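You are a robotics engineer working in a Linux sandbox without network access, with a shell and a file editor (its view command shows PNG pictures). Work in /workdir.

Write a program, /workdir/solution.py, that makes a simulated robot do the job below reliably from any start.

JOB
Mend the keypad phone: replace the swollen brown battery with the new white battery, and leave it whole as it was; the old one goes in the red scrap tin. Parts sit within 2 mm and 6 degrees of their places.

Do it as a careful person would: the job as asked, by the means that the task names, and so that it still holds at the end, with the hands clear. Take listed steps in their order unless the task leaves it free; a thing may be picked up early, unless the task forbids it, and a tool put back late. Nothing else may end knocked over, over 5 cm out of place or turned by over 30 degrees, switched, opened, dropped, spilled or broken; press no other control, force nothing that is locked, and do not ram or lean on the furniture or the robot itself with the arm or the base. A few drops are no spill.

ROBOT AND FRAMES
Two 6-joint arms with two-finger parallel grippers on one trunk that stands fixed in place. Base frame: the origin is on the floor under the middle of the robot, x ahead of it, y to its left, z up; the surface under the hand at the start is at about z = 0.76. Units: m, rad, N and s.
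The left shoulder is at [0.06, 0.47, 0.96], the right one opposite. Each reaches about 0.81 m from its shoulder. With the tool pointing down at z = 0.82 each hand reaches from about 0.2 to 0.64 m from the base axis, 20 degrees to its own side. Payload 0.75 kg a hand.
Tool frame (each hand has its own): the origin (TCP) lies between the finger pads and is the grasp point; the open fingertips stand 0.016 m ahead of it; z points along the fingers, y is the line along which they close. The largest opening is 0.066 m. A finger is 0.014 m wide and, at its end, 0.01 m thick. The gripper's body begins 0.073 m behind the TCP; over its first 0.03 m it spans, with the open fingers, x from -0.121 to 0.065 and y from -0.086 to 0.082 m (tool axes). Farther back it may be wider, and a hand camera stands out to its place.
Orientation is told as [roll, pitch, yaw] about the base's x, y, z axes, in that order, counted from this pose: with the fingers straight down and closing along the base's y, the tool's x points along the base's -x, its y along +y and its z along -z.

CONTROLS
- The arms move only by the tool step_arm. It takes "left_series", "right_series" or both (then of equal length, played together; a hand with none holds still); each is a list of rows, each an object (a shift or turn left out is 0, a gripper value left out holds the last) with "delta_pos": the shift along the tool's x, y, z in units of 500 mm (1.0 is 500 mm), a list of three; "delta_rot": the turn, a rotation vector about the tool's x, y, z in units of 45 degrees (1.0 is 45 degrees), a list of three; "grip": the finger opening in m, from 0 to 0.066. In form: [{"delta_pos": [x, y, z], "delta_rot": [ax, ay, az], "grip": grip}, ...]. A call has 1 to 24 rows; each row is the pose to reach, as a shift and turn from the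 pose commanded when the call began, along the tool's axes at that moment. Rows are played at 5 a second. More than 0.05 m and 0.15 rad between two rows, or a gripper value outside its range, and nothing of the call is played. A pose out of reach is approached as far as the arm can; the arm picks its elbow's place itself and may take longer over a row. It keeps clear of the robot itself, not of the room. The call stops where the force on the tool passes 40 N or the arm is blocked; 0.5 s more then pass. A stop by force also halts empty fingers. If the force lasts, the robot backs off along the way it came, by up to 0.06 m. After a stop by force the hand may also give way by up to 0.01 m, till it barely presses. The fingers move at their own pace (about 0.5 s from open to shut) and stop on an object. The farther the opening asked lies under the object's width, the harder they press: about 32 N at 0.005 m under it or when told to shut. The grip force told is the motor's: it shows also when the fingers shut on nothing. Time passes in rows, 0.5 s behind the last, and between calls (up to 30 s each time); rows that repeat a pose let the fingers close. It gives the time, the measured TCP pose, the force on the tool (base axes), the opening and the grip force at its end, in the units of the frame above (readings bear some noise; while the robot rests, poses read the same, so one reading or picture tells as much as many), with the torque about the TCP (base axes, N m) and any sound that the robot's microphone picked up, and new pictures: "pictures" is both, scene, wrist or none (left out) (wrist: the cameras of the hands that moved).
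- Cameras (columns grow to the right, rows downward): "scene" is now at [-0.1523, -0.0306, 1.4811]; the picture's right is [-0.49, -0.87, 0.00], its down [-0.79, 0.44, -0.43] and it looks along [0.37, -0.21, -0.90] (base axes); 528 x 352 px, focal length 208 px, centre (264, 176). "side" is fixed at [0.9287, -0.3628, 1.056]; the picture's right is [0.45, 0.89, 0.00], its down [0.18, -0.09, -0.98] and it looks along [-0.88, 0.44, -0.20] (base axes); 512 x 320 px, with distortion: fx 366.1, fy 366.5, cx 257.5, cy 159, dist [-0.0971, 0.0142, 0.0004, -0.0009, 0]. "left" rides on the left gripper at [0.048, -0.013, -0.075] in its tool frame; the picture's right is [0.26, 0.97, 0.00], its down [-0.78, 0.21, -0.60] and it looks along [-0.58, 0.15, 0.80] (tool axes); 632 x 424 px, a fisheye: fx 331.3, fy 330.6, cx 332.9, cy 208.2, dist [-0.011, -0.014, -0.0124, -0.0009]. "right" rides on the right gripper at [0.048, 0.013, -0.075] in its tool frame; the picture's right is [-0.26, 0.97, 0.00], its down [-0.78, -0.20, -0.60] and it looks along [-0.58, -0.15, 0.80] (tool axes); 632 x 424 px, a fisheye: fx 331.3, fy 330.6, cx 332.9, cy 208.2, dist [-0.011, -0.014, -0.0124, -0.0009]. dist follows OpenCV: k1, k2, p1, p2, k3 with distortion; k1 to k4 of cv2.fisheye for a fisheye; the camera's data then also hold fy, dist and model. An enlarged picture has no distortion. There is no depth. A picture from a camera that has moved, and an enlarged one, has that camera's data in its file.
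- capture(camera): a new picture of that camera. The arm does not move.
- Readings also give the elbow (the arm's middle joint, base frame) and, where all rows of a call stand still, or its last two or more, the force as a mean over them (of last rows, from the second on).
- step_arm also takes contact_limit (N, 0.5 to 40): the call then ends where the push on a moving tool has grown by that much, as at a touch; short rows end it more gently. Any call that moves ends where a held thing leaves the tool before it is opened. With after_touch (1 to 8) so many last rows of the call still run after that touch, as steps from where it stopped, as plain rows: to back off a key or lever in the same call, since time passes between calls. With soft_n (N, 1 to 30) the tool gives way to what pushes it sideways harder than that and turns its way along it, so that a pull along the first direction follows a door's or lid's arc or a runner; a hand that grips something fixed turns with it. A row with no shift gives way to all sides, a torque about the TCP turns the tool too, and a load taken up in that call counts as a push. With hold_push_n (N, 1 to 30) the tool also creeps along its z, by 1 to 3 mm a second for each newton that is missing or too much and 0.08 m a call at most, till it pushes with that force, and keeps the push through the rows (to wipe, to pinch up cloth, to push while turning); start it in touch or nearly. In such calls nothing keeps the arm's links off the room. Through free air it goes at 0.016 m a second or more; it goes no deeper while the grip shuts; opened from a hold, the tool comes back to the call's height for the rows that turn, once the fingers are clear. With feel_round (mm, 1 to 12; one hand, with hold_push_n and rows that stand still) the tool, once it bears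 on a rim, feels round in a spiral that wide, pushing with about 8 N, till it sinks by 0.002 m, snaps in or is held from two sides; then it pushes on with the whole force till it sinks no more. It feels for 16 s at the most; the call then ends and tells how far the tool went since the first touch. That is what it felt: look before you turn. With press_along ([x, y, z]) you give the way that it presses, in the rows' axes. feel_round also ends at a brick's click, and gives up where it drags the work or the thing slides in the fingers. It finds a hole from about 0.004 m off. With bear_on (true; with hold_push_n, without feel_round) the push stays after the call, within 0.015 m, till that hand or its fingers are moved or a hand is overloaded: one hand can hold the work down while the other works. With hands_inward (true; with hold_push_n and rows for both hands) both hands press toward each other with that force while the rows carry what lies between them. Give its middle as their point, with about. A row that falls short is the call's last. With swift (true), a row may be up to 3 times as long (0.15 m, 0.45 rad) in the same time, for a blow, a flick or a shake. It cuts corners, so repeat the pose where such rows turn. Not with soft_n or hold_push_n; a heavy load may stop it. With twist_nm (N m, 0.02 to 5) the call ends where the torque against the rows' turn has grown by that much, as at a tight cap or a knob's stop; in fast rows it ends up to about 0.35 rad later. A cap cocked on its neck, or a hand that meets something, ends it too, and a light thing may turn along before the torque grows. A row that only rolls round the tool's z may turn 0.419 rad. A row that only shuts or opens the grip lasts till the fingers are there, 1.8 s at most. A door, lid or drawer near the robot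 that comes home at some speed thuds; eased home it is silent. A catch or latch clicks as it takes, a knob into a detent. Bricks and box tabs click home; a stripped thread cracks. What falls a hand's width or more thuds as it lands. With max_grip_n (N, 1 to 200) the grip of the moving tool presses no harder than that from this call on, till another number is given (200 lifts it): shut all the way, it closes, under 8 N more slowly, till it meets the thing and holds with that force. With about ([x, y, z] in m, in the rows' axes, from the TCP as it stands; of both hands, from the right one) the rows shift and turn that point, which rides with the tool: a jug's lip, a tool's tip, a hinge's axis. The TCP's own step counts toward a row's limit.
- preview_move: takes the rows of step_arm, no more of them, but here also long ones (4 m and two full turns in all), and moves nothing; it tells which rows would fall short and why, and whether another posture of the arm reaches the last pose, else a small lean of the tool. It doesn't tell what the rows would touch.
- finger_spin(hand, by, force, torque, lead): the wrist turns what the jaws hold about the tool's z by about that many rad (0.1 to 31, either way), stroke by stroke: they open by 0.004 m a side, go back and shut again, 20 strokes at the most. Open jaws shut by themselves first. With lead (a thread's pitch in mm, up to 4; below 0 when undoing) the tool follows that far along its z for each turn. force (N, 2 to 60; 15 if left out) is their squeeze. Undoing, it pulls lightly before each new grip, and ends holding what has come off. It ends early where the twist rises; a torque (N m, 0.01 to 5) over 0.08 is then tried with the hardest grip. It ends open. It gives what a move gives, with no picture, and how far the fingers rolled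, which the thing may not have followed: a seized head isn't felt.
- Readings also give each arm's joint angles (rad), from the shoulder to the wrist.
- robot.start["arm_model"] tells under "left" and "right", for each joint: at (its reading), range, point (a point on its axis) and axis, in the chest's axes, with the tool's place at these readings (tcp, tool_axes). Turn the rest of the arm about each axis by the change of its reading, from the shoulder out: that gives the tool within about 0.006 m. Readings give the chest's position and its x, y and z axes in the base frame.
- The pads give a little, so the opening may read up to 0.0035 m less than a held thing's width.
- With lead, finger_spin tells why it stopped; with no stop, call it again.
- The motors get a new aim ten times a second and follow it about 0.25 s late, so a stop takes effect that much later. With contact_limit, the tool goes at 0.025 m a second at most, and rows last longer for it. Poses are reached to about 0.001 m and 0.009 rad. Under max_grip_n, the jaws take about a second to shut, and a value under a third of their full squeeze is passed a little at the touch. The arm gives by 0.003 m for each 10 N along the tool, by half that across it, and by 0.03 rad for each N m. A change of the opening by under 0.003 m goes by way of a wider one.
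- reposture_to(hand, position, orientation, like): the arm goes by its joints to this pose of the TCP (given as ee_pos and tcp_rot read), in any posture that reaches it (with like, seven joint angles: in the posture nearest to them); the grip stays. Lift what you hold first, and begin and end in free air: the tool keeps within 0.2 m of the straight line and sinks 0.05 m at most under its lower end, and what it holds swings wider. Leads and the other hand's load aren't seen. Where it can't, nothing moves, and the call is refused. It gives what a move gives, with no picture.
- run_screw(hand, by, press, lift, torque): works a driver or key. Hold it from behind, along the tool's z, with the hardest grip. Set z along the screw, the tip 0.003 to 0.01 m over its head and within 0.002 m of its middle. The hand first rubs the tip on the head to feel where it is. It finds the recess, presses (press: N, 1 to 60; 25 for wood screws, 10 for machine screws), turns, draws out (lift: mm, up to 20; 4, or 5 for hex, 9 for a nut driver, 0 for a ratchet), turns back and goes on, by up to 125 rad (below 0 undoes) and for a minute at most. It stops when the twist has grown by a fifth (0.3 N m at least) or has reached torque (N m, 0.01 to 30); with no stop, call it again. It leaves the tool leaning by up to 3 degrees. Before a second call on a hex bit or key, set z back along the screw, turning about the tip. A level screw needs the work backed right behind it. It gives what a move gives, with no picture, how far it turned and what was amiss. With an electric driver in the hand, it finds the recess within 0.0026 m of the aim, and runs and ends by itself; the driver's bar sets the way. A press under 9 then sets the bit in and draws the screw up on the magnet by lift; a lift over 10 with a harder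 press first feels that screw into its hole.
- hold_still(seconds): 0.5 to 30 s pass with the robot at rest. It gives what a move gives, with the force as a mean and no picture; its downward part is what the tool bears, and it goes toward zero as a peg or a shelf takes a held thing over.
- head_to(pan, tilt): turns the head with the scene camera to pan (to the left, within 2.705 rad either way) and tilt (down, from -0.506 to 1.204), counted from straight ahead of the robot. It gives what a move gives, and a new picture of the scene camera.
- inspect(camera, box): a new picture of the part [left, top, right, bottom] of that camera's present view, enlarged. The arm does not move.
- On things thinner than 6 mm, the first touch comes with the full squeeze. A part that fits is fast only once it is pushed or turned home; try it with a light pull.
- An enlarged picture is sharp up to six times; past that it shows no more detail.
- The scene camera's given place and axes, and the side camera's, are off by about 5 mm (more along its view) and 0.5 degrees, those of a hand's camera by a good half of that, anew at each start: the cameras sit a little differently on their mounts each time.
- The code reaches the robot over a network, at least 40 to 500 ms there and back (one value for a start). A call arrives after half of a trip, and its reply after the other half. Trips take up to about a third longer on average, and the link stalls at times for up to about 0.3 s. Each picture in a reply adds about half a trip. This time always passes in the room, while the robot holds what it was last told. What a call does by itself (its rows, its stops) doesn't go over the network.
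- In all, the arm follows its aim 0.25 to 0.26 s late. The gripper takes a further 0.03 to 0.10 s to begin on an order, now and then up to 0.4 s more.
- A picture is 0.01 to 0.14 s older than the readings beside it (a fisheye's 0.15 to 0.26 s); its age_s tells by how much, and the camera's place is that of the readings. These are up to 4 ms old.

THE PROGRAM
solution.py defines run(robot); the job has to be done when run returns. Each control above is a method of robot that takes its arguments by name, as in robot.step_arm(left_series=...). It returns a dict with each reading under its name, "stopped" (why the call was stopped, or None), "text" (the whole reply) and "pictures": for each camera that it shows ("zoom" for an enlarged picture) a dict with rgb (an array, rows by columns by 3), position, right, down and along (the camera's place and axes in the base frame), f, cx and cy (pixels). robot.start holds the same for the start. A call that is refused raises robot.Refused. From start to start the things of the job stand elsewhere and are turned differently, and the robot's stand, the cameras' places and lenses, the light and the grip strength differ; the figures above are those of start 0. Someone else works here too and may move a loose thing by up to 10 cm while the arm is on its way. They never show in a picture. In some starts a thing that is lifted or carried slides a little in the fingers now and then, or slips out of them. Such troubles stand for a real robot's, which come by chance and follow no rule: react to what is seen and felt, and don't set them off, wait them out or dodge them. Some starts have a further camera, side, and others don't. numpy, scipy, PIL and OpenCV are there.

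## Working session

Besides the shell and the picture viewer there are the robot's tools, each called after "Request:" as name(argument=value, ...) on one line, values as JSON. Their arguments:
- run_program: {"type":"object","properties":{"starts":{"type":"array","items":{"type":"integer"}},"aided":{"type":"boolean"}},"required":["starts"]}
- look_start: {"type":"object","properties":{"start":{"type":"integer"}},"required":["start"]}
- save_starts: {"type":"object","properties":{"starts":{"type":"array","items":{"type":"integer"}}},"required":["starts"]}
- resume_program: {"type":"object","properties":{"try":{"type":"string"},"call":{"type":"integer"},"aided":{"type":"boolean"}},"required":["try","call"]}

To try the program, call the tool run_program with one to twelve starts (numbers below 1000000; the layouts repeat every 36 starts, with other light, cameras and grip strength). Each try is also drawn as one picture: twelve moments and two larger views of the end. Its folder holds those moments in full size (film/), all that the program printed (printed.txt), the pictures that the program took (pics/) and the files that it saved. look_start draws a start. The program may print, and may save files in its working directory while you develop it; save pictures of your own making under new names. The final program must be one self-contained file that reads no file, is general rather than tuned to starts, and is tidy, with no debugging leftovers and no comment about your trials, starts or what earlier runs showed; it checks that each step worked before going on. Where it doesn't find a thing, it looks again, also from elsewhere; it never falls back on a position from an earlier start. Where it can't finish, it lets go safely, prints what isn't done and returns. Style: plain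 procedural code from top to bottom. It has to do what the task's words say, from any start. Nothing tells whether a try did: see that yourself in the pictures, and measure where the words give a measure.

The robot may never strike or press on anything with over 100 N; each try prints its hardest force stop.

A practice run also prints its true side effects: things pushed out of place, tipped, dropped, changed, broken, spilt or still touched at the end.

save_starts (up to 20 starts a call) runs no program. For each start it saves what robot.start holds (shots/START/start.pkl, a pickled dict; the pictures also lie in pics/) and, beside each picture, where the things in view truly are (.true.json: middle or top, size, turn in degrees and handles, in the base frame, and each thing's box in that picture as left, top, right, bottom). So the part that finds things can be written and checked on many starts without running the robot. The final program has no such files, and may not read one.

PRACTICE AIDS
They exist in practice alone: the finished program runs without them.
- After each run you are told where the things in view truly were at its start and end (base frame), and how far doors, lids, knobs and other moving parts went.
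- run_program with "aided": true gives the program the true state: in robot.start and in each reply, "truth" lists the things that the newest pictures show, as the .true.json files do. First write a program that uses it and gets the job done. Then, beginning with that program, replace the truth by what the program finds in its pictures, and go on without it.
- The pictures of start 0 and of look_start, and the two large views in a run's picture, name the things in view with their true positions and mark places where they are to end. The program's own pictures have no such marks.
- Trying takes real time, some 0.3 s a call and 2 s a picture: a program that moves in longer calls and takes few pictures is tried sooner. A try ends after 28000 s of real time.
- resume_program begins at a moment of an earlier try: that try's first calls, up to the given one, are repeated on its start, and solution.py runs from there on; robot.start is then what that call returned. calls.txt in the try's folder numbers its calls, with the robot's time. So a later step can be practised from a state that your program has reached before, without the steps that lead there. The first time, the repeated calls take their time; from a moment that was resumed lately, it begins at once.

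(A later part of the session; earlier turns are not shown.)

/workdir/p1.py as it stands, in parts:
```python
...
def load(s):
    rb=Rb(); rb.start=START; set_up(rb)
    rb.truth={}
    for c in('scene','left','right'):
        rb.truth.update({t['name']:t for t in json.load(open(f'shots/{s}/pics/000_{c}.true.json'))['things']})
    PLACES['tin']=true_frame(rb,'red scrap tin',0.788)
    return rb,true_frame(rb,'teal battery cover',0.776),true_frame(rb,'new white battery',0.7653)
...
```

```bash
cd /workdir; cat a_find.py a_plan.py
```

```text
# ---------------------------------------------------------------- finding things

def track(pic, thing, guess, doubt):
    """The pose of a thing that is known to within some mm, and the share of its edges that agree."""
    best = (guess, 0)
    for shift in best_shifts(pic, thing['edges'], guess, 0.0045):
        if best[1] < 0.93:
            found = fit(pic, thing['edges'], guess, doubt, shift)
            best = found if found[1] > best[1] + 0.03 else best
    seen(pic, thing, guess, *best)  #D
    return best


def identify(pic, thing, guess, reach, halves=(0,)):
    """Likewise for a thing that is only roughly known and may lie aslant."""
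    best, rng = (guess, 0), np.random.default_rng(0)
    matches = [search(pic, thing, guess, reach, half + np.radians(np.arange(-15, 16, 3)), 0.001) for half in halves]
    starts = [T for score, T in sorted(matches, key=lambda match: -match[0]) if score > 0.25]
    for k in range(16 * len(starts)):
        if best[1] < 0.93:
            start = best[0] if k % 4 == 3 else starts[k % 4 % len(starts)]
            start = start @ frame(rng.normal(0, 0.002 * (k > 1), 3), turn(rng.normal(0, 0.12 * (k > 1), 3) * [1, 1, 0.1]))
            found = fit(pic, thing['edges'], start, (0.01, 0.1), reaches=(30, 20, 12, 8, 5, 3, 2)[k // 4 % 3:])
            best = found if found[1] > best[1] + 0.03 else best
    seen(pic, thing, guess, *best)  #D
    return best


def follow(pic, thing, guess, doubt, reach):
    """Tracks a thing, and seeks it farther off where that fits badly."""
    best = track(pic, thing, guess, doubt)
    found = identify(pic, thing, guess, reach) if best[1] < 0.82 else best
    return found if 1 - found[1] < 0.45 * (1 - best[1]) else best


def peer(robot, hand, P=np.zeros((0, 3))):
    """The hand's picture of the points P. It also tells how the load sits in the fingers, and leaves the load out."""
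    if not hand['load']:
        return hand_picture(robot, hand, P)
    thing, T = hand['load'], hand['pose'] @ hand['held']
    pic = hand_picture(robot, hand, np.vstack([P, apply(T, corners(thing, 0.006))]))
    found, share = follow(pic, thing, T, (0.003, 0.03), 0.012)
    if share < 0.45 or not has_hold(hand, thing):
        raise Setback(f"the {thing['name']} does not sit in the fingers as it should")
    hand['held'] = inv(hand['pose']) @ found
    return without(pic, thing, found, 0.0006)


def look(robot, hand, thing, guess, rough=False):
    """The thing's pose as the hand's camera sees it."""
    pic = peer(robot, hand, apply(guess, corners(thing, 0.03 if rough else 0.008)))
    if not rough:
        T, share = follow(pic, thing, guess, (0.0015, 0.008), 0.025)
    elif thing['edges'] is battery_edges:
        turned = search(pic, thing, guess, 0.035, np.radians(np.arange(0, 360, 15)), 0.003)[1]
        T, share = identify(pic, thing, turned, 0.012, (0, np.pi))
    else:
        T, share = identify(pic, thing, guess, 0.035)
    if share < (0.62 if rough else 0.5):
        raise Setback(f"the {thing['name']} is not where it was")
    PLACES[thing['name']] = T
    return T


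def sits(robot, hand, T, body, part, place, slack):
    """Whether the hand's camera sees a part in its place on the phone, each told by its edges."""
    pic = peer(robot, hand, apply(T, corners(WHOLE, 0.008)))
    T, share = track(pic, dict(edges=body), T, (0.0015, 0.008))
    found, part_share = track(pic, dict(edges=part), T @ place, (0.0015, 0.03))
    log('   sits', mm(inv(T @ place) @ found), share, part_share)  #D
    return share > 0.55 and part_share > 0.7 and near(found, T @ place, slack, 30 * slack)


def park(robot, hand):
    """Draws the hand back and takes it out of the scene camera's view."""
    home = frame([0.30, 0.36 * hand['side'], 0.98], DOWN)
    if not hand['parked']:
        back = (TABLE + 0.08 - hand['pose'][2, 3]) / -hand['pose'][2, 2]
        if back > 0.005:
            move(robot, hand, hand['pose'] @ frame([0, 0, -back]), 0.015)
        move(robot, hand, home, 0.04, WIDE)
        note(robot.reposture_to(hand=hand['name'], position=home[:3, 3].tolist(), orientation=[0, 0, 0],
                                like=np.insert(joints_for(hand, home), 2, 0).tolist()))
        hand.update(aim=between(home, hand['pose'], 0.5), parked=True)
    if not hand['sighted']:
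        find_camera(robot, hand)


def survey(robot):
    """The scene camera's picture of the bench. It also finds the tin."""
    lens = robot.head_to(pan=0, tilt=0.95)['pictures']['scene']
    bench = np.array([[x, y, 0] for x in (-0.23, 0.23) for y in (-0.32, 0.32)])
    view = zoom(robot, 'scene', lens, apply(inv(camera_pose(lens)) @ BENCH, bench))
    view = dict(view, place=camera_pose(view), free=unhidden(view, []))
    VIEWS.append((len(LOG) - 1, dict(PLACES)))  #D
    find(robot, view, [TIN], 0.4)
    return view


def from_above(robot, hand):
    """A hand camera's picture of its half of the bench."""
    move(robot, hand, frame([0.27, 0.1 * hand['side'], 1.03], DOWN), 0.04)
    pic = hand_picture(robot, hand, apply(BENCH, np.array([[x, y * hand['side'], 0] for x in (-0.2, 0.2) for y in (-0.08, 0.3)])))
    park(robot, hand)
    return pic


def spy(view, thing, around, reach):
    """The score and pose of the thing's best match on the table, near a pose."""
    start = level([*around[:2, 3], TABLE + thing['box'][3]], heading(around))
    T = search(view, thing, start, reach, np.radians(np.arange(0, 360, 15)), 0.003)[1]
    yaws = np.radians(np.arange(-9, 10, 3))
    score, T = search(view, thing, T, 0.008, np.r_[yaws, yaws + np.pi], 0.001)
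    log('   spy', model_name(thing), reach, float(score), mm(T)[[0, 1, 5]])  #D
    return score * thing.get('weight', 1), T


def find(robot, view, forms, sure, but=None):
    """Which of its forms a thing has, and its pose, passing over a like thing. Where the scene leaves doubt, the hands look too."""
    name, matches = forms[0]['name'], []
    for hand in (None, *HANDS.values()):
        pic = from_above(robot, hand) if hand else view
        if but and but['name'] in PLACES:
            pic = without(pic, but, PLACES[but['name']], 0.004)
        matches += [(*spy(pic, form, *area), form) for form in forms for area in ((PLACES.get(name, BENCH), 0.02), (BENCH, 0.28))]
        score, T, form = max(matches, key=lambda match: match[0])
        if score > sure:
            break
    if score < 0.75 * sure:
        raise Setback(f'the {name} is not to be seen')
    PLACES[name] = T
    return form, T


def find_part(robot, view, thing, but=None):
    """The pose of the cover or of a battery, with the way round and the slant at which a hand saw it last."""
    last = PLACES.get(thing['name'])
    T = find(robot, view, [thing], 0.7, but)[1]
    if last is not None:
        T = T @ level([0, 0, 0], np.pi * (abs(swing(last, T)) > np.pi / 2))
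        if near(T, last, 0.03, 0.6):
            T = level(T[:3, 3], swing(last, T)) @ frame(R=last[:3, :3])
    PLACES[thing['name']] = T
    return T


def find_in_bay(thing, phone):
    """The pose of a battery that the scene shows in the phone's bay, turned as a hand saw it there last."""
    T = phone @ BAY
    last = PLACES.get(thing['name'], T)
    return frame(T[:3, 3], last[:3, :3]) if near(T, last, 0.045, 4) else T


# ---------------------------------------------------------------- room and reach

def hand_balls(T, opening):
    """The hand at a pose, or at each of many, as balls (x, y, z, radius), the fingers' fourteen first."""
    y = opening / 2
    finger = [(0, y + 0.003, 0.009, 0.007), (0.003, y + 0.006, 0, 0.009), (0.002, y + 0.011, -0.014, 0.015)]
    finger += [(x, y + 0.016, z, 0.016) for x in (-0.014, 0.015) for z in (-0.034, -0.052)]
    body = [(0, y, -0.085, 0.023) for y in np.linspace(-0.064, 0.064, 7)] + [(-0.028, 0, -0.092, 0.02), (0.025, 0, -0.092, 0.02)]
    body += [(x, y, z, r) for y in (-0.013, 0.013)
             for x, z, r in ((0.048, -0.082, 0.015), (-0.103, -0.111, 0.021), (-0.08, -0.121, 0.021), (-0.055, -0.122, 0.021))]
    wrist = [(-0.008, 0, -0.115, 0.04), (-0.008, 0, -0.15, 0.04), (0, 0, -0.195, 0.038)]
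    B = np.vstack([finger, np.multiply(finger, [1, -1, 1, 1]), body, wrist])
    return np.insert(apply(T, B[:, :3]), 3, B[:, 3], axis=-1)


def arm_balls(hand, T, opening):
    elbow, wrist = forward(hand, joints_for(hand, T))[2][2:4]
    return np.vstack([hand_balls(T, opening), np.linspace([*elbow, 0.036], [*wrist, 0.036], 7)])


def clearance(A, B):
    return (np.linalg.norm(A[:, None, :3] - B[:, :3], axis=2) - A[:, None, 3] - B[:, 3]).min()


def lack(value, ample, least):
    """Zero for an ample value, rising to one at the least that will do, and far more below that."""
    short = np.maximum(0, (ample - value) / (ample - least))
    return short ** 2 + UNFIT * (short > 1)


def strain(hand, T, opening):
    """How ill a pose, or each of many, suits the arm: by stretch, joint limits and room over the table, the tin and the trunk."""
    q, B = joints_for(hand, T), hand_balls(T, opening)
    P, radius = B[..., :3], B[..., 3]
    in_tin = apply(inv(PLACES['tin']), P)
    outside = np.abs(in_tin[..., :2]) - TIN['box'][1:3] + 0.0015
    to_wall = np.linalg.norm(np.maximum(outside, 0), axis=-1) + np.minimum(outside.max(-1), 0)
    to_trunk = np.linalg.norm(np.maximum(P[..., ::2] - [0.17, 0.83], 0), axis=-1)
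    return (lack(q[..., 2], 1.2, 0.55) + lack(q[..., 4], 0.6, 0.3) + lack(leeway(hand, q), 0.3, 0.1)
            + lack((P[..., 2] - radius)[..., 14:].min(-1) - TABLE, 0.055, 0.035)
            + lack((np.hypot(to_wall, np.maximum(in_tin[..., 2], 0)) - radius).min(-1), 0.012, -0.012)
            + lack((to_trunk - radius).min(-1), 0.04, 0.005))


def tips_at(p, R):
    """The tool's pose with the fingertips at p, turned by R from straight down."""
    return frame(p, R @ DOWN) @ frame(-TIP)


def touching(p, R):
    """Likewise, with the lowest corner of the shut fingertips at p."""
    return tips_at(p, R) @ frame(np.tanh(10 * (R @ DOWN)[2]) * [0.007, 0.005, 0])


def holds(thing):
    """The ways to hold a thing by its sides, as the tool's poses in its frame, each after its cost.
    The camera has to see the phone's head past the cover."""
    return [(pitch ** 2 + (0.15 if flip else lack(pitch, 0.1, -0.2) * (thing is COVER)),
             tips_at([thing['middle'], 0, 0.007 * abs(np.sin(pitch)) - thing['depth']], turn([0, 0, flip]) @ turn([0, pitch, 0])))
            for flip in (0, np.pi) for pitch in (-0.6, -0.45, -0.3, -0.15, 0, 0.15, 0.3, 0.45)]


def span(thing, hold):
    """The width of a thing between the fingers."""
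    return 2 * thing['box'][1 if abs(hold[0, 1]) > 0.7 else 2]


def failures(hand, hold):
    """The cost of trying once more what has gone wrong."""
    return sum(0.05 + 0.25 * near(hold, other, 0.012, 0.2) for other in hand['failed'])


def hold_strain(hand, thing, T, hold):
    opening = span(thing, hold) + SLACK
    return np.maximum(strain(hand, T @ hold, opening), strain(hand, raised(T @ hold, HOVER), opening))


def carry_strain(hand, thing, T, goals, hold):
    """The strain at each of these goals and on the level way there from T, on which no joint may have to go the long way round."""
    way = np.array([level(T[:3, 3] + u * (goals[..., :3, 3] - T[:3, 3]), heading(T) + u * swing(T, goals)) for u in np.linspace(0, 1, 4)])
    way = raised(way, 0.04) @ hold
    stride = np.abs(np.diff(joints_for(hand, way), axis=0)).max((0, -1))
    return np.maximum(hold_strain(hand, thing, goals, hold), strain(hand, way[1:3], span(thing, hold)).max(0)) + lack(-stride, -0.5, -2)


def ways_to_hold(thing, poses):
    """The hands and holds that suit a thing at one of these poses, the best first, each after its cost."""
    ways = [(cost + failures(hand, hold) + hold_strain(hand, thing, poses, hold).min(), hand, hold)
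            for hand in HANDS.values() for cost, hold in holds(thing)]
    return sorted((way for way in ways if way[0] < UNFIT), key=lambda way: way[0])


def bare(C):
    return (np.abs(C[..., 1]) < 0.045) & (np.abs(C[..., 2]) < 0.06)


def cells(P):
    """Where points lie in the bench's overhead picture."""
    return np.clip(np.round((P[..., :2] - BENCH[:2, 3] + 0.3) / 0.003), 0, 200).astype(np.int32)


def ways_to_take(view, thing, T, anywhere):
    """Likewise for a thing at T, by the room that the fingers find: beside its middle or, if anywhere will do, toward or at its ends."""
    C = overhead(view, raised(BENCH, T[2, 3] - TABLE), 0.3, 0.003)[0]
    taken = ~bare(C) & (hues(C) != BLUISH)
    length = thing['box'][1] - thing['box'][0]
    sites = [frame([u * length, 0, 0]) for u in (0, -0.3, 0.3)] + [level([0, 0, 0], np.pi / 2)] * (length + SLACK < WIDE)
    ways = []
    for k, site in enumerate(sites if anywhere else sites[:1]):
        fingers = [[[x, side * (span(thing, site) / 2 + y), 0] for x in (-0.006, 0, 0.006) for y in (0.008, 0.012, 0.016)] for side in (-1, 1)]
        at = cells(apply(T @ site, np.array(fingers)))
        extra = 0.6 * (k > 0) + 2.5 * taken[at[..., 1], at[..., 0]].mean(1).max()
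        ways += [(cost + extra + (k > 0) * (failures(hand, site @ hold) - failures(hand, hold)), hand, site @ hold)
                 for cost, hand, hold in ways_to_hold(thing, T @ site)]
    return sorted(ways, key=lambda way: way[0])


def plan_opening(phones, costs):
    """The best of these poses of the phone, the hand and hold for its cover, and the hand and pose for its head, after their cost."""
    leans = np.array([touching(HEAD, turn(lean * np.array([-np.sin(way), np.cos(way), 0])) @ turn([0, 0, way + yaw]))
                      for way in np.radians(np.arange(-90, 91, 15)) for lean in np.radians([12, 24, 36]) for yaw in np.radians([-45, 0, 45])])
    pinning = {name: np.array([0.5 * strain(hand, phones @ lean, 0) + failures(hand, lean) for lean in leans]) for name, hand in HANDS.items()}
    plans = [(UNFIT,)]
    for cost, hold in holds(COVER):
        swept = np.vstack([hand_balls(raised(hold, height), span(COVER, hold) + SLACK) for height in (0, HOVER / 2, HOVER)])
        crowding = lack(np.array([clearance(swept, hand_balls(lean, 0)) for lean in leans]), 0.035, 0.015)
        for worker, holder in (list(HANDS.values()), list(HANDS.values())[::-1]):
            total = costs + cost + failures(worker, hold) + hold_strain(worker, COVER, phones, hold) + pinning[holder['name']] + crowding[:, None]
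            lean, k = np.unravel_index(total.argmin(), total.shape)
            if clearance(arm_balls(worker, raised(phones[k] @ hold, 0.02), WIDE), arm_balls(holder, phones[k] @ leans[lean], 0)) > 0.012:
                plans.append((total.min(), phones[k], worker, hold, holder, leans[lean]))
    return min(plans, key=lambda plan: plan[0])


def free_spots(view, thing, T):
    """Poses for a thing that now lies at T, on bare table with room for the fingers, and the cost of each."""
    C, shown = overhead(view, BENCH, 0.3, 0.003)
    free = (shown & bare(C)).astype(np.uint8)
    if thing['name'] == 'phone':
        cv2.fillConvexPoly(free, cv2.convexHull(cells(apply(T, corners(thing, 0.012)))), 1)
    elif 'home' in PLACES:
        cv2.fillConvexPoly(free, cv2.convexHull(cells(apply(PLACES['home'], corners(WHOLE, 0.008)))), 0)
    room = cv2.distanceTransform(free, cv2.DIST_L2, 3) * 0.003
    x, y, yaw = (v.ravel() for v in np.meshgrid(np.arange(0.275, 0.56, 0.015), np.arange(-0.21, 0.22, 0.015), np.arange(16) * np.pi / 8))
    spots = level(np.c_[x, y, 0 * x + TABLE + thing['box'][3]], heading(T) + yaw)
    fingers = [[thing['middle'], side * (thing['box'][2] + 0.012), 0] for side in (-1, 1)]
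    at = cells(apply(spots, np.vstack([footprint(thing), fingers])))
    cost = lack(room[at[..., 1], at[..., 0]].min(1), 0.03, 0.008) + 2 * np.hypot(x - T[0, 3], y - T[1, 3]) + 0.1 * (1 - np.cos(yaw))
    if cost.min() > UNFIT:
        raise Setback(f"there is no room to put the {thing['name']} down")
    return spots[cost < UNFIT], cost[cost < UNFIT]


def plan_stop(view, thing, T, ways, goals):
    """A hand, hold and free spot to lay a thing down, so that it can be taken from there to a goal, after their cost."""
    spots, costs = free_spots(view, thing, T)
    onward = np.full(len(spots), 5.0)
    for cost, hand, hold in ways_to_hold(thing, goals)[:4]:
        goal = goals[hold_strain(hand, thing, goals, hold).argmin()]
        onward = np.minimum(onward, cost + carry_strain(hand, thing, goal, spots, hold))
    totals = np.array([cost + costs + onward + 0.5 * carry_strain(hand, thing, T, spots, hold) for cost, hand, hold in ways[:4]])
    if not ways or totals.min() > UNFIT / 2:
        raise Setback(f"the {thing['name']} is out of reach")
    way, spot = np.unravel_index(totals.argmin(), totals.shape)
    return totals.min(), *ways[way][1:], spots[spot]


def plan_carry(view, thing, T, goals, anywhere=True, direct=True):
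    """The hand and hold to take a thing, a free spot for it, and its goal; None for that where it must go by way of the spot."""
    by_spot, *stop = plan_stop(view, thing, T, ways_to_take(view, thing, T, anywhere), goals)
    ways = ways_to_take(view, thing, T, False) * direct
    costs = np.array([cost + carry_strain(hand, thing, T, goals, hold) for cost, hand, hold in ways])
    log('   plan', thing['name'], 'stop', by_spot, stop[0]['name'], hd(stop[1]), mm(stop[2])[[0, 1, 5]], *[('direct', round(costs.min(), 2), w[1]['name'], hd(w[2])) for w in ways[costs.min(1).argmin():][:1]] if ways else [])  #D
    if not ways or costs.min() > by_spot + 0.4:
        return *stop, None
    way, goal = np.unravel_index(costs.argmin(), costs.shape)
    return *plan_stop(view, thing, goals[goal], [ways[way]], goals)[1:], goals[goal]


def plan_shift(view, phone):
    """A hand, hold and spot to move the phone to where both hands can work on it, after their cost."""
    spots, costs = free_spots(view, WHOLE, phone)
    plans = [(UNFIT,)]
    for cost, hand, hold in ways_to_hold(WHOLE, phone)[:1]:
        costs = costs + 0.5 * (cost + carry_strain(hand, WHOLE, phone, spots, hold))
        easy = np.argsort(costs + 4 * np.abs(spots[:, 1, 3]))[:400]
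        total, *plan = plan_opening(spots[easy], costs[easy])
        plans += [(total, hand, hold, spot) for spot in plan[:1]]
    return min(plans, key=lambda plan: plan[0])
```

```bash
cd /workdir; cat a_do.py dev.py
```

```text
# ---------------------------------------------------------------- handling things

def tool_for(hand, T, place, height=0):
    """The tool's pose that puts the load, or the empty tool, at this height over a place given in the frame T."""
    return T @ raised(place, height) @ inv(hand['held'])


def come_over(robot, hand, thing, T, hold, place=np.eye(4), grip=WIDE):
    """Brings the empty hand over a place on a thing and looks. Notes how far the hand's view of the bench lies off the scene's."""
    hand['hold'] = hold
    move(robot, hand, raised(T @ place @ hold, HOVER), 0.035, grip)
    found = look(robot, hand, thing, T, rough=True)
    hand['offset'] = frame(np.clip(found[:3, 3] - T[:3, 3], [-0.02, -0.02, -0.008], [0.02, 0.02, 0.008]))
    return found


def close_in(robot, hand, thing, T, place, stages, grip=None):
    """Lowers the hand toward a place on the thing, and looks again after each stage: a height, or several in a row."""
    for heights in stages:
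        goals = np.array([tool_for(hand, T, place, height) for height in np.atleast_1d(heights)])
        if leeway(hand, joints_for(hand, goals)).min() < 0:
            raise Setback(f"the {thing['name']} is too far off for the {hand['name']} arm")
        move(robot, hand, goals, 0.006, grip, learn=True)
        T = look(robot, hand, thing, T)
        log('   close', hand['name'], heights, gap(tool_for(hand, T, place, np.atleast_1d(heights)[-1]) @ frame(TIP), hand['pose'] @ frame(TIP)) * [1000, 1000, 1000, 57, 57, 57])  #D
    return T


def has_hold(hand, thing):
    return abs(hand['opening'] + 0.001 - span(thing, hand['hold'])) < 0.0035


def take(robot, hand, thing, spot, base, T, place=np.eye(4)):
    """Grips a thing that has this place on a base at T, or is that base itself. The spot is where it can be laid down."""
    hold = hand['hold']
    for k, stages in enumerate([[0.028, 0.014, 0]] + [[(0.016, 0)]] * 4):
        T = close_in(robot, hand, base, T, place @ hold, stages, span(thing, hold) + SLACK)
        miss = gap(T @ place @ hold @ frame(TIP), hand['pose'] @ frame(TIP))
        if abs(miss[2]) < 0.0011 and np.hypot(*miss[:2]) < 0.0025 or miss[2] > (0.004 if k else 0.007):
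            break
    if abs(miss[2]) > 0.0025:
        raise Setback(f"the fingers do not get down to the {thing['name']}")
    set_grip(robot, hand, span(thing, hold) - 0.012, max_grip_n=thing['squeeze'])
    if not has_hold(hand, thing):
        raise Setback(f"the fingers missed the {thing['name']}")
    hand.update(load=thing, held=inv(hold), spot=spot)
    return T


def lift(robot, hand):
    move(robot, hand, raised(hand['pose'], 0.02), 0.003)
    peer(robot, hand)


def pick_up(robot, hand, thing, T, hold, spot):
    found = come_over(robot, hand, thing, T, hold)
    if abs(swing(T, found)) > 0.4 or not near(T, found, 1, 0.15) and hold_strain(hand, thing, frame(T[:3, 3], found[:3, :3]), hold) > UNFIT:
        raise Setback(f"the {thing['name']} lies otherwise than it seemed")
    take(robot, hand, thing, spot, thing, found)
    lift(robot, hand)


def height_over_table(hand, tool):
    """How high the load's lowest corner is with the tool at this pose."""
    return apply(tool @ hand['held'], corners(hand['load']))[:, 2].min() - TABLE - hand['offset'][2, 3]


def carry(robot, hand, goal):
    """Takes the load over its goal, low but clear of the phone and the tin."""
    ends = hand['pose'], goal @ hand['hold']
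    way = apply(inv(hand['offset'] @ PLACES['tin']), np.linspace(*((end @ hand['held'])[:3, 3] for end in ends), 30))
    to_tin = np.linalg.norm(np.maximum(np.abs(way[:, :2]) - TIN['box'][1:3], 0), axis=1).min()
    height = 0.042 if to_tin < np.linalg.norm(corners(hand['load']), axis=1).max() + 0.012 else 0.028
    move(robot, hand, [raised(end, height - height_over_table(hand, end)) for end in ends], 0.02)


def release(robot, hand):
    thing = hand['load']
    PLACES[thing['name']] = hand['pose'] @ hand['held']
    hand.update(load=None, held=np.eye(4))
    set_grip(robot, hand, span(thing, hand['hold']) + SLACK)


def lower(robot, hand):
    """Lowers the load till something bears it, and lets go."""
    start, lags = hand['pose'], []
    try:
        for depth in np.arange(0.005, height_over_table(hand, start) + 0.02, 0.005):
            move(robot, hand, raised(start, -depth), 0.006)
            lags.append(hand['pose'][2, 3] - start[2, 3] + depth)
            if len(lags) > 2 and lags[-1] > np.median(lags[:-1]) + 0.0035:
                break
        log('   lags', np.array(lags) * 1000, 'height', height_over_table(hand, hand['pose']) * 1000)  #D
    finally:
        release(robot, hand)


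def lay_down(robot, hand):
    """Lays the load on its spot or, if the way there has failed before, where it is."""
    spot, hand['spot'] = hand['spot'], None
    if spot is not None:
        carry(robot, hand, hand['offset'] @ spot)
    lower(robot, hand)


def clear_hands(robot):
    """Lays down what a hand still holds, and parks both."""
    for hand in sorted(HANDS.values(), key=lambda hand: hand['load'] is not None):
        if hand['load'] and has_hold(hand, hand['load']):
            lay_down(robot, hand)
        elif hand['load']:
            release(robot, hand)
        park(robot, hand)


def put_aside(robot, view, thing, T, goal, anywhere=True):
    """Lays a thing on a free spot from which it can be taken to its goal."""
    clear_hands(robot)
    hand, hold, spot, _ = plan_carry(view, thing, T, goal[None], anywhere, direct=False)
    pick_up(robot, hand, thing, T, hold, spot)
    lay_down(robot, hand)


def seat(robot, hand, form, phone, place):
    """Sets the load into its place on the phone, from a height at which it is just clear of it, and lets go."""
    carry(robot, hand, phone @ place)
    peer(robot, hand)
    pushes = 0
    for k in range(10):
        phone = close_in(robot, hand, form, phone, place, [(CLEAR + 0.014, CLEAR)])
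        miss = gap(phone @ raised(place, CLEAR), hand['pose'] @ hand['held'])
        if np.hypot(*miss[:2]) < 0.0012 + 0.0002 * k and abs(miss[2]) < 0.002 and pushes < 4:
            pushes += 1
            move(robot, hand, tool_for(hand, phone, place, -0.0015), 0.0025)
            phone = look(robot, hand, form, phone)
            log('   seated', mm(inv(phone @ place) @ hand['pose'] @ hand['held']))  #D
            if near(hand['pose'] @ hand['held'], phone @ place, 0.0025, 0.05):
                return release(robot, hand)
    raise Setback(f"the {hand['load']['name']} does not go into its place")


def install(robot, view, thing, T, form, phone, place):
    """Takes a loose part to its place on the phone or, if it cannot go there at once, to a spot from which it can."""
    hand, hold, spot, goal = plan_carry(view, thing, T, (phone @ place)[None], direct=not lies_on(phone, thing, T))
    if goal is None:
        pick_up(robot, hand, thing, T, hold, spot)
        return lay_down(robot, hand)
    # The part will hide some of the phone, so the empty hand sights it first.
    phone = come_over(robot, hand, form, phone, hold, place)
    pick_up(robot, hand, thing, T, hold, spot)
    seat(robot, hand, form, phone, place)


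def sight(robot, thing, base, phone, place):
    """Brings the hand that suits a part over the part's place on the phone, and gives it with the pose of the base that it sees."""
    for _, hand, hold in ways_to_hold(thing, phone @ place):
        return hand, come_over(robot, hand, base, phone, hold, place)
    raise Setback('the phone is out of reach')


def is_closed(robot, hand, phone, slack):
    return sits(robot, hand, phone, head_edges, cover_edges, np.eye(4), slack)


# ---------------------------------------------------------------- the job
# Each step begins with a look at the bench, does what is next to do, and tells whether all of it was done.

def pull_cover(robot, view, T, worker, hold, holder, lean):
    """One hand holds the phone down by its head while the other pulls the cover off."""
    spot = plan_stop(view, COVER, T, [(0, worker, hold)], T[None])[3]
    log('   worker', worker['name'], hd(hold), 'holder', mm(lean @ frame(R=DOWN))[3:], 'spot', mm(spot)[[0, 1, 5]])  #D
    pinned = come_over(robot, holder, WHOLE, T, lean, grip=0)
    pinned = close_in(robot, holder, WHOLE, pinned, lean, [0.028, 0.013])
    move(robot, worker, raised(T @ hold, HOVER) @ frame([0, 0, -0.06]), 0.035)
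    found = take(robot, worker, COVER, spot, WHOLE, come_over(robot, worker, WHOLE, T, hold, grip=span(COVER, hold) + SLACK))
    PLACES.setdefault('home', T)
    pinned = look(robot, holder, WHOLE, pinned)
    move(robot, holder, pinned @ lean, 0.003)
    press(robot, holder, pinned @ lean, [0, 0, -20], 6)
    move(robot, worker, found @ frame([0, 0, 0.012]) @ hold, 0.0015)
    move(robot, worker, found @ frame([-0.012, 0, 0.022]) @ hold, 0.004)
    press(robot, holder, pinned @ lean, [0, 0, 0])
    park(robot, holder)
    peer(robot, worker)
    lay_down(robot, worker)


def open_phone(robot, view):
    form, phone = find(robot, view, [WHOLE, WITH_OLD], 0.55)
    if form is WITH_OLD or 'cover' in PLACES:
        PLACES.setdefault('cover', phone)
        cover = find_part(robot, view, COVER)
        if form is WITH_OLD and not lies_on(phone, COVER, cover):
            if near(phone, PLACES.get('home', phone), 0.03, 0.3):
                PLACES.pop('home', None)
            return True
        if form is WITH_OLD or not is_closed(robot, *sight(robot, COVER, COVER, phone, np.eye(4)), 0.002):
            return put_aside(robot, view, COVER, cover, phone)
        clear_hands(robot)
    cost, *plan = plan_opening(phone[None], 0)
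    log('   plan opening', cost)  #D
    if cost > 0.9:
        shifted, *shift = plan_shift(view, phone)
        log('   plan shift', shifted, *[mm(s)[[0, 1, 5]] for s in shift[2:]])  #D
        if shifted + 0.3 < cost:
            hand, hold, spot = shift
            pick_up(robot, hand, WHOLE, phone, hold, spot)
            PLACES.setdefault('home', phone)
            return lay_down(robot, hand)
    if not plan:
        raise Setback('the phone is out of reach')
    pull_cover(robot, view, *plan)


def scrap_old_battery(robot, view):
    tin, untouched = PLACES['tin'], 'old battery' not in PLACES
    form, phone = find(robot, view, [WITH_OLD, EMPTY], 0.65)
    find_part(robot, view, NEW)
    T = find_in_bay(OLD, phone) if form is WITH_OLD else find_part(robot, view, OLD, but=NEW)
    if (np.abs((inv(tin) @ T)[:2, 3]) < [0.048, 0.033]).all():
        return True
    goals = np.array([tin @ level([x, 0, -0.0185], yaw) for x in (-0.012, 0, 0.012) for yaw in np.arange(16) * np.pi / 8])
    hand, hold, spot, goal = plan_carry(view, OLD, T, goals, anywhere=not near(T, phone @ BAY, 0.005, 0.3))
    if untouched and form is WITH_OLD:
        take(robot, hand, OLD, spot, WITH_OLD, come_over(robot, hand, WITH_OLD, phone, hold, BAY), BAY)
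        lift(robot, hand)
    else:
        pick_up(robot, hand, OLD, T, hold, spot)
    if goal is None:
        return lay_down(robot, hand)
    carry(robot, hand, hand['offset'] @ goal)
    close_in(robot, hand, TIN, look(robot, hand, TIN, hand['offset'] @ tin, rough=True), inv(tin) @ goal, [0.025])
    lower(robot, hand)


def put_phone_back(robot, view, phone):
    home = PLACES.get('home', phone)
    if near(phone, home, 0.025, 0.25):
        return True
    clear_hands(robot)
    cover = find_part(robot, view, COVER)
    if lies_on(home, COVER, cover, 0.012):
        return put_aside(robot, view, COVER, cover, home)
    hand, hold, spot, goal = plan_carry(view, WITH_NEW, phone, home[None], anywhere=False)
    pick_up(robot, hand, WITH_NEW, phone, hold, spot if goal is None else goal)
    lay_down(robot, hand)


def fit_new_battery(robot, view):
    form, phone = find(robot, view, [EMPTY, WITH_NEW], 0.72)
    if form is EMPTY:
        return install(robot, view, NEW, find_part(robot, view, NEW, but=OLD), EMPTY, phone, BAY)
    if sits(robot, *sight(robot, NEW, dict(WITH_NEW, edges=phone_edges), phone, BAY), phone_edges, face_edges, BAY, 0.0016):
        return put_phone_back(robot, view, phone)
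    T = find_in_bay(NEW, phone)
    put_aside(robot, view, NEW, T, phone @ BAY, anywhere=not near(T, phone @ BAY, 0.005, 0.3))


def press_cover(robot, hand, phone):
    """Presses the cover home with the shut fingertips. Tells whether it is flush, and has snapped in or had the hardest press."""
    tips = touching([0, 0, 0], hand['hold'][:3, :3] @ DOWN)
    for force in (10, 17, 24):
        set_grip(robot, hand, 0)
        phone = close_in(robot, hand, WHOLE, phone, tips, [(0.04, 0.026), 0.013])
        move(robot, hand, phone @ tips, 0.004)
        press(robot, hand, phone @ tips, [0, 0, -force])
        log('   press', force, tip_in(hand, phone), LOG[-1][2][hand['name'] + '_contact_force'])  #D
        move(robot, hand, raised(phone @ tips, 0.025), 0.005)
        set_grip(robot, hand, WIDE)
        sounds = ' '.join(HEARD)
        if is_closed(robot, hand, phone, 0.0015) and (sounds.rfind('snap') > sounds.rfind('pop') or force > 20):
            return True


def close_phone(robot, view):
    form, phone = find(robot, view, [WITH_NEW, WHOLE], 0.55)
    cover = find_part(robot, view, COVER)
    if form is WITH_NEW:
        return install(robot, view, COVER, cover, WITH_NEW, phone, frame([-0.0005, 0, 0]))
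    hand, found = sight(robot, COVER, COVER, phone, np.eye(4))
    if is_closed(robot, hand, found, 0.003):
        return press_cover(robot, hand, found)
    put_aside(robot, view, COVER, find_part(robot, view, COVER), phone)


STEPS = [(open_phone, 'taking the cover off'), (scrap_old_battery, 'putting the old battery in the tin'),
         (fit_new_battery, 'fitting the new battery'), (close_phone, 'closing the cover')]


def run(robot):
    set_up(robot)
    done, tries = 0, 0
    while done < len(STEPS) and tries < 16:
        log(STEPS[done][0].__name__, 'call', len(LOG) - 1)  #D
        tries += 1
        try:
            clear_hands(robot)
            if STEPS[done][0](robot, survey(robot)):
                done, tries = done + 1, 0
        except (Setback, robot.Refused) as setback:
            log('SETBACK', setback)  #D
            print(f'Setback: {setback}')
            for hand in HANDS.values():
                hand.update(bias=np.zeros(6), failed=hand['failed'] + [hand['hold']] * (not hand['parked']))
        for hand in HANDS.values():
            hand['failed'] *= tries > 0
    for _ in range(4):
        try:
            clear_hands(robot)
        except (Setback, robot.Refused) as setback:
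            print(f'Setback: {setback}')
    print('Not done: ' + ', '.join(name for _, name in STEPS[done:]) if done < len(STEPS) else 'The phone is mended.')


import pickle, atexit
np.set_printoptions(suppress=True, linewidth=200, precision=2)
LOG=[]; SEEN=[]; VIEWS=[]; MOVES=[]
OUT=open('out.txt','a') if 'NOOUT' not in globals() else None
def log(*a): print(*[round(float(v),3) if isinstance(v,(float,np.floating)) else v for v in a],file=OUT,flush=True)
def pack(pic): return dict({k:v for k,v in pic.items() if k not in('colours','free','rgb')},png=cv2.imencode('.png',pic['rgb'])[1])
def unpack(pic): return dict(pic,rgb=cv2.imdecode(pic['png'],1))
class Rec:
    def __init__(s,robot): s.r=robot; s.start=robot.start; s.Refused=robot.Refused; LOG.append(('start',{},robot.start,{})); s.truth={t['name']:t for t in robot.start.get('truth',[])}
    def __getattr__(s,n):
        f=getattr(s.r,n)
        def g(**k):
            c={h:{a:(b['name'] if a=='load' and b else b) for a,b in v.items()} for h,v in HANDS.items()}
            o=f(**k); LOG.append((n,k,dict(o,pictures={a:pack(b) for a,b in o.get('pictures',{}).items() if k.get('camera')=='scene' or n=='head_to'}),c))
            s.truth.update({t['name']:t for t in o.get('truth',[])})
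            x=extra(o)
            if x and n not in('inspect','capture','head_to'): log('   call',len(LOG)-1,n,x[:250])
            if k.get('camera')=='scene':
                for t in o.get('truth',[]):
                    if t['name'] in('black keypad phone','teal battery cover','new white battery','swollen brown battery','red scrap tin'): log('      truth',t['name'],t['centre'],(t['yaw']+270)%360-180,t['tilt'])
            return o
        return g
KEEP=('clock','left_','right_','chest','head pan','left joints allow','right joints allow')
def extra(r): return ' | '.join(l for l in r['text'].split('\n') if not l.startswith(KEEP))
def true_frame(robot,name,z):
    t=robot.truth[name]; return frame([*t['centre'][:2],z],turn([0,0,np.radians(t['yaw']+90)]))
def mm(T): return np.r_[T[:3,3]*1000,np.degrees(turn_of(T[:3,:3]))]
def tip_in(hand,T): return mm(inv(T)@hand['pose']@frame(TIP,DOWN))
def draw(pic,edges,T,k=1,im=None):
    if im is None: im=cv2.resize(pic['rgb'],None,fx=k,fy=k,interpolation=cv2.INTER_CUBIC)
    L=inv(pic['place'])@T; E=edges(inv(L)[:3,3]); u=pixels(pic,apply(L,E[:,:3])); uv=(u+0.5)*k-0.5
    f,n,s=edge_steps(pic,L,E,2); ok=(np.abs(((u-f)*n).sum(1))<1)&(s>0.024); fr=sample(pic['free'],u[None])[0]>0.99
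    for p,o,v in zip(uv,ok,fr):
        if np.abs(p).max()<5000: cv2.circle(im,(int(round(p[0]*16)),int(round(p[1]*16))),22,((0,255,0) if o else (255,0,0)) if v else (0,0,255),-1,cv2.LINE_AA,4)
    return im
def model_name(thing): return next((k for k in('COVER','NEW','OLD','TIN','EMPTY','WITH_OLD','WITH_NEW','WHOLE') if globals()[k] is thing),'other')
def seen(pic,thing,guess,T,share):
    if OUT is None: return
    n=len(SEEN); SEEN.append(dict(pic=pack(pic),free=np.packbits(pic['free']>0.5),name=model_name(thing),guess=guess,T=T,share=share,call=len(LOG)-1))
    log('   seen',n,'call',len(LOG)-1,model_name(thing),float(share),'d',mm(inv(guess)@T))
    cv2.imwrite('seen%03d.jpg'%n,draw(pic,thing['edges'],T)[...,::-1],[1,88])
def dump():
    pickle.dump(LOG,open('log.pkl','wb')); pickle.dump(SEEN,open('seen.pkl','wb')); pickle.dump(VIEWS,open('views.pkl','wb')); pickle.dump(MOVES,open('moves.pkl','wb'))
def hd(hold):
    R=hold[:3,:3]@DOWN; f=R[1,1]<0; x=apply(hold,TIP[None])[0,0]; return '%s%+.2f'%('E' if abs(R[1,1])<0.5 else 'F' if f else 'n',np.arcsin(-R[2,0]))+('' if abs(x)<1e-4 else '@%.0f'%(1000*x))
if 'run' in globals():
    job=run
    def run(robot):
        try: job(Rec(robot))
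        finally: dump()
```

```bash
cd /workdir; cat p1.py | head -60; echo ------; cat p2.py; echo -----; cat v2.py; echo ----; cat rs.py; cat ot.sh; cat mke.sh
```

```text
NOOUT=1
exec(''.join(open(f).read() for f in('a_arm.py','a_things.py','a_see.py','a_find.py','a_plan.py','dev.py')))
import json,time,sys
class Rb: pass
START=pickle.load(open('runs/021_start0/log.pkl','rb'))[0][2]
def load(s):
    rb=Rb(); rb.start=START; set_up(rb)
    rb.truth={}
    for c in('scene','left','right'):
        rb.truth.update({t['name']:t for t in json.load(open(f'shots/{s}/pics/000_{c}.true.json'))['things']})
    PLACES['tin']=true_frame(rb,'red scrap tin',0.788)
    return rb,true_frame(rb,'teal battery cover',0.776),true_frame(rb,'new white battery',0.7653)
def hd(hold):
    R=hold[:3,:3]@DOWN; f=R[1,1]<0; return '%s%+.2f'%('F' if f else 'n',np.arcsin(-R[2,0]))
if __name__=='__main__':
  for s in range(36):
    rb,P,N=load(s); t0=time.time(); b=plan_opening(P)
    if b[0]>=UNFIT: o='NONE'
    else:
        c,w,hold,h,T=b; z=-T[:3,2]
        A=np.vstack([arm_balls(w,raised(P@hold,e),0.06) for e in(0,.025,HOVER)])
        o='%.2f %-5s %s q2 %.2f | az %4.0f lean %2.0f q2 %.2f clr %2.0f'%(c,w['name'],hd(hold),joints_for(w,P@hold)[2],np.degrees(np.arctan2(z[1],z[0])),np.degrees(np.arccos(z[2])),joints_for(h,P@T)[2],1000*clearance(A,arm_balls(h,P@T,0)))
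    W=ways_to_hold(NEW,P@BAY); d=[(c+hold_strain(h,NEW,N@hold),h['name'],hd(hold)) for c,h,hold in W]
    tins=[PLACES['tin']@level([x,0,-0.018],y) for x in(-.015,0,.015) for y in np.radians(np.arange(0,360,30))]
    e=[(c+0.5*min(hold_strain(h,NEW,G@hold) for G in tins),h['name'],hd(hold)) for c,h,hold in W[:8]]
    print('%2d'%s,o,'|| bay %.2f %s %s'%(W[0][0],W[0][1]['name'][0],hd(W[0][2])),'| new %.2f %.1s %s'%min(d),'| tin %.2f %.1s %s'%min(e),'%.1fs'%(time.time()-t0))
------
from p1 import *
for s in range(36):
    rb,P,N=load(s); t0=time.time(); b=plan_opening(P[None],0)
    if b[0]>=UNFIT: o='NONE'
    else:
        c,_,w,hold,h,T=b; z=-T[:3,2]
        A=np.vstack([arm_balls(w,raised(P@hold,e),0.06) for e in(0,.025,HOVER)])
        o='%.2f %-5s %s q2 %.2f | az %4.0f lean %2.0f q2 %.2f clr %2.0f'%(c,w['name'],hd(hold),joints_for(w,P@hold)[2],np.degrees(np.arctan2(z[1],z[0])),np.degrees(np.arccos(z[2])),joints_for(h,P@T)[2],1000*clearance(A,arm_balls(h,P@T,0)))
    print(s,o,'%.1f'%(time.time()-t0))
-----
exec(open('o1.py').read())
log=lambda *a:None
V=pickle.load(open('allviews.pkl','rb'))
def view_of(v):
    p=coloured(unpack(v['pic'])); return dict(p,place=camera_pose(p),free=unhidden(p,[]))
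def tf(t,z,dx=0): return level([*t['centre'][:2],z],np.radians(t['yaw']+90))@frame([dx,0,0])
def without(pic,thing,T,m=0.004): return dict(pic,free=pic['free']*unhidden(pic,[apply(inv(pic['place'])@T,corners(thing,m))]))
def err(T,G): return '%3.0f/%4.0f'%(np.linalg.norm(T[:2,3]-G[:2,3])*1000,np.degrees((heading(T)-heading(G)+np.pi)%(2*np.pi)-np.pi))
def state(T):
    P=tf(T['ph'],0.776,-0.0187); s=''
    for k in('cv','ob','nb'):
        if k in T:
            d=inv(P)@tf(T[k],0.776)
            if abs(d[0,3]-0.019)<0.085 and abs(d[1,3])<0.045: s+=k[0].upper() if np.linalg.norm(d[:2,3])<0.005 else k[0]
    return s or '-'
if __name__=='__main__':
  for i,v in list(enumerate(V))[int(sys.argv[1])::2]:
    view=view_of(v); T=v['T']; P=tf(T['ph'],0.776,-0.0187)
    sc,C=spy(view,COVER,BENCH,0.28); m=without(view,COVER,C,0.003)
    R=[spy(m,f,BENCH,0.28) for f in(EMPTY,WITH_OLD,WITH_NEW)]
    sp,Pf=max(R,key=lambda r:r[0]); m2=without(m,PHONE,Pf,0.002)
    N=[spy(m2,f,BENCH,0.28) for f in(NEW,OLD)]
    print('%3d %-12s %3d %-3s cv %.2f %s |'%(i,v['run'],v['call'],state(T),sc,err(C,tf(T['cv'],0))),' '.join('%.2f %s'%(s,err(X,P)) for s,X in R),'|',' '.join('%.2f %s'%(s,err(X,tf(T[k],0)) if k in T else '   -    ') for (s,X),k in zip(N,('nb','ob'))),flush=True)
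----

def restore(robot,folder,call):
    """state as it was after `call` in that run"""
    old=pickle.load(open('/workdir/runs/%s/log.pkl'%folder,'rb'))
    rec=Rec(robot); rec.start=old[0][2]; set_up(rec)
    things={t['name']:t for t in (NEW,OLD,COVER,WHOLE)}
    for h,v in old[call+1][3].items(): HANDS[h].update(v,load=things.get(v['load']))
    note(robot.start)
    S=[s for s in pickle.load(open('/workdir/runs/%s/seen.pkl'%folder,'rb'))]
    for c,P in pickle.load(open('/workdir/runs/%s/views.pkl'%folder,'rb')):
        if c<=call+8: PLACES.update(P)
    return rec,old,S
def tru(robot,*names): return ' '.join('%s %s y%.0f t%.0f'%(n[:6],np.array(t['centre'])*1000,t['yaw'],t['tilt']) for n in names for k,t in robot.truth.items() if n in k and 'centre' in t)
#!/bin/sh
# ot.sh run from to : compact log
grep -v "TIN 0\| 0.02 \|truth red\|^eye" runs/$1/out.txt | sed -n "$2,$3p" | cut -c1-${4:-135}
#!/bin/sh
cd /workdir; cat a_arm.py a_things.py a_see.py a_find.py a_plan.py a_do.py dev.py rs.py $1 > solution.py; python3 -m py_compile solution.py
```

```bash
cd /workdir; export OMP_NUM_THREADS=1; python3 p2.py; cat o1.py | head -30; python3 - <<'E'
import pickle
V=pickle.load(open('/workdir/allviews.pkl','rb'))
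print(len(V)); print([(v['run'],v['call']) for v in V])
E
```

```text
0 0.54 left  F+0.45 q2 1.13 | az  -30 lean 36 q2 1.06 clr 28 0.3
1 NONE 0.3
2 NONE 0.3
3 1.32 left  F+0.45 q2 0.84 | az  -30 lean 36 q2 0.94 clr 28 0.3
4 NONE 0.3
5 2.01 left  F+0.45 q2 0.79 | az  -45 lean 36 q2 0.91 clr 25 0.3
6 NONE 0.4
7 0.48 right F+0.45 q2 1.42 | az   15 lean 36 q2 1.17 clr 35 0.6
8 0.94 left  F+0.30 q2 1.43 | az  -15 lean 36 q2 1.12 clr 20 0.4
9 0.71 left  F+0.45 q2 1.03 | az  -30 lean 36 q2 0.97 clr 28 0.3
10 1.68 right F+0.30 q2 1.55 | az   15 lean 36 q2 0.82 clr 20 0.3
11 52.07 left  F+0.45 q2 1.16 | az  -45 lean 36 q2 0.63 clr 20 0.4
12 NONE 0.4
13 NONE 0.4
14 1.84 left  F+0.45 q2 0.78 | az  -45 lean 36 q2 1.09 clr 25 0.4
15 0.60 right F+0.45 q2 1.25 | az   30 lean 36 q2 1.08 clr 28 0.8
16 1.15 right F+0.45 q2 1.46 | az   45 lean 36 q2 0.90 clr 25 0.4
17 NONE 0.3
18 NONE 0.4
19 1.22 right F+0.45 q2 1.27 | az   45 lean 36 q2 0.85 clr 25 0.4
20 1.88 left  F+0.30 q2 1.29 | az  -15 lean 36 q2 0.84 clr 20 0.4
21 51.90 right F+0.45 q2 1.03 | az   45 lean 36 q2 0.70 clr 20 0.4
22 0.79 left  F+0.45 q2 1.17 | az  -30 lean 36 q2 0.99 clr 28 0.4
23 NONE 0.3
24 2.05 right F+0.45 q2 0.80 | az   45 lean 36 q2 0.86 clr 25 0.4
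25 1.15 left  F+0.45 q2 1.42 | az  -30 lean 36 q2 1.00 clr 28 0.5
26 NONE 0.3
27 NONE 0.4
28 51.71 right F+0.45 q2 1.53 | az   45 lean 36 q2 0.70 clr 25 0.4
29 52.41 right F+0.45 q2 1.64 | az   45 lean 36 q2 0.61 clr 25 0.4
30 52.56 right F+0.30 q2 1.59 | az   15 lean 36 q2 0.61 clr 20 0.4
31 NONE 0.4
32 0.50 left  F+0.30 q2 1.50 | az   -0 lean 36 q2 1.24 clr 25 0.4
33 NONE 0.4
34 1.28 right F+0.30 q2 1.54 | az   15 lean 36 q2 0.92 clr 20 0.4
35 NONE 0.4
exec(open('p1.py').read().split("if __name__")[0])
import glob
load(0)
def records(f,names=None):
    for i,s in enumerate(pickle.load(open(f'runs/{f}/seen.pkl','rb'))):
        if names and s['name'] not in names: continue
        p=unpack(s['pic']); p=coloured(p); h,w=p['rgb'].shape[:2]
        p['free']=np.unpackbits(s['free'])[:h*w].reshape(h,w).astype(np.float32)
        yield i,p,s
def scene(f,call):
    L=pickle.load(open(f'runs/{f}/log.pkl','rb'))
    for i in range(call,len(L)):
        if L[i][1].get('camera')=='scene':
            v=coloured(unpack(L[i][2]['pictures']['zoom'])); return dict(v,place=camera_pose(v),free=unhidden(v,[]))
101
[('024_start18', 6), ('029_start18', 46), ('029_start18', 77), ('029_start18', 132), ('029_start18', 179), ('029_start18', 185), ('029_start18', 246), ('029_start18', 277), ('031_start0', 8), ('031_start0', 127), ('031_start0', 220), ('031_start0', 244), ('031_start0', 268), ('031_start0', 292), ('031_start1', 8), ('031_start1', 42), ('031_start1', 81), ('031_start1', 121), ('031_start1', 156), ('031_start1', 195), ('031_start1', 206), ('031_start1', 231), ('031_start1', 263), ('031_start18', 46), ('031_start18', 70), ('031_start5', 8), ('031_start5', 44), ('031_start5', 82), ('031_start5', 112), ('031_start5', 150), ('031_start5', 187), ('031_start5', 390), ('032_start0', 45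), ('032_start0', 74), ('032_start0', 107), ('032_start0', 126), ('032_start0', 154), ('032_start0', 172), ('032_start1', 72), ('032_start1', 104), ('032_start1', 152), ('032_start1', 183), ('032_start1', 219), ('032_start1', 263), ('032_start18', 46), ('032_start18', 75), ('032_start18', 107), ('032_start18', 145), ('032_start18', 163), ('032_start5', 32), ('032_start5', 72), ('032_start5', 93), ('032_start5', 118), ('032_start5', 129), ('032_start5', 159), ('032_start5', 205), ('032_start5', 224), ('032_start5', 251), ('033_start12', 8), ('033_start12', 32), ('033_start12', 78), ('033_start12', 109), ('033_start12', 139), ('033_start12', 167), ('033_start12', 192), ('033_start12', 214), ('033_start12', 225), ('033_start12', 239), ('033_start12', 270), ('033_start12', 309), ('033_start13', 8), ('033_start13', 32), ('033_start13', 74), ('033_start13', 109), ('033_start13', 131), ('033_start13', 158), ('033_start13', 193), ('033_start13', 253), ('033_start2', 8), ('033_start2', 31), ('033_start2', 71), ('033_start3', 8), ('033_start3', 47), ('033_start3', 82), ('033_start3', 114), ('033_start4', 8), ('033_start4', 32), ('033_start4', 74), ('033_start4', 103), ('033_start4', 131), ('033_start4', 178), ('033_start4', 240), ('033_start4', 271), ('033_start6', 8), ('033_start6', 31), ('033_start6', 72), ('033_start6', 101), ('033_start6', 127), ('033_start6', 154), ('033_start6', 183), ('033_start6', 220)]
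```

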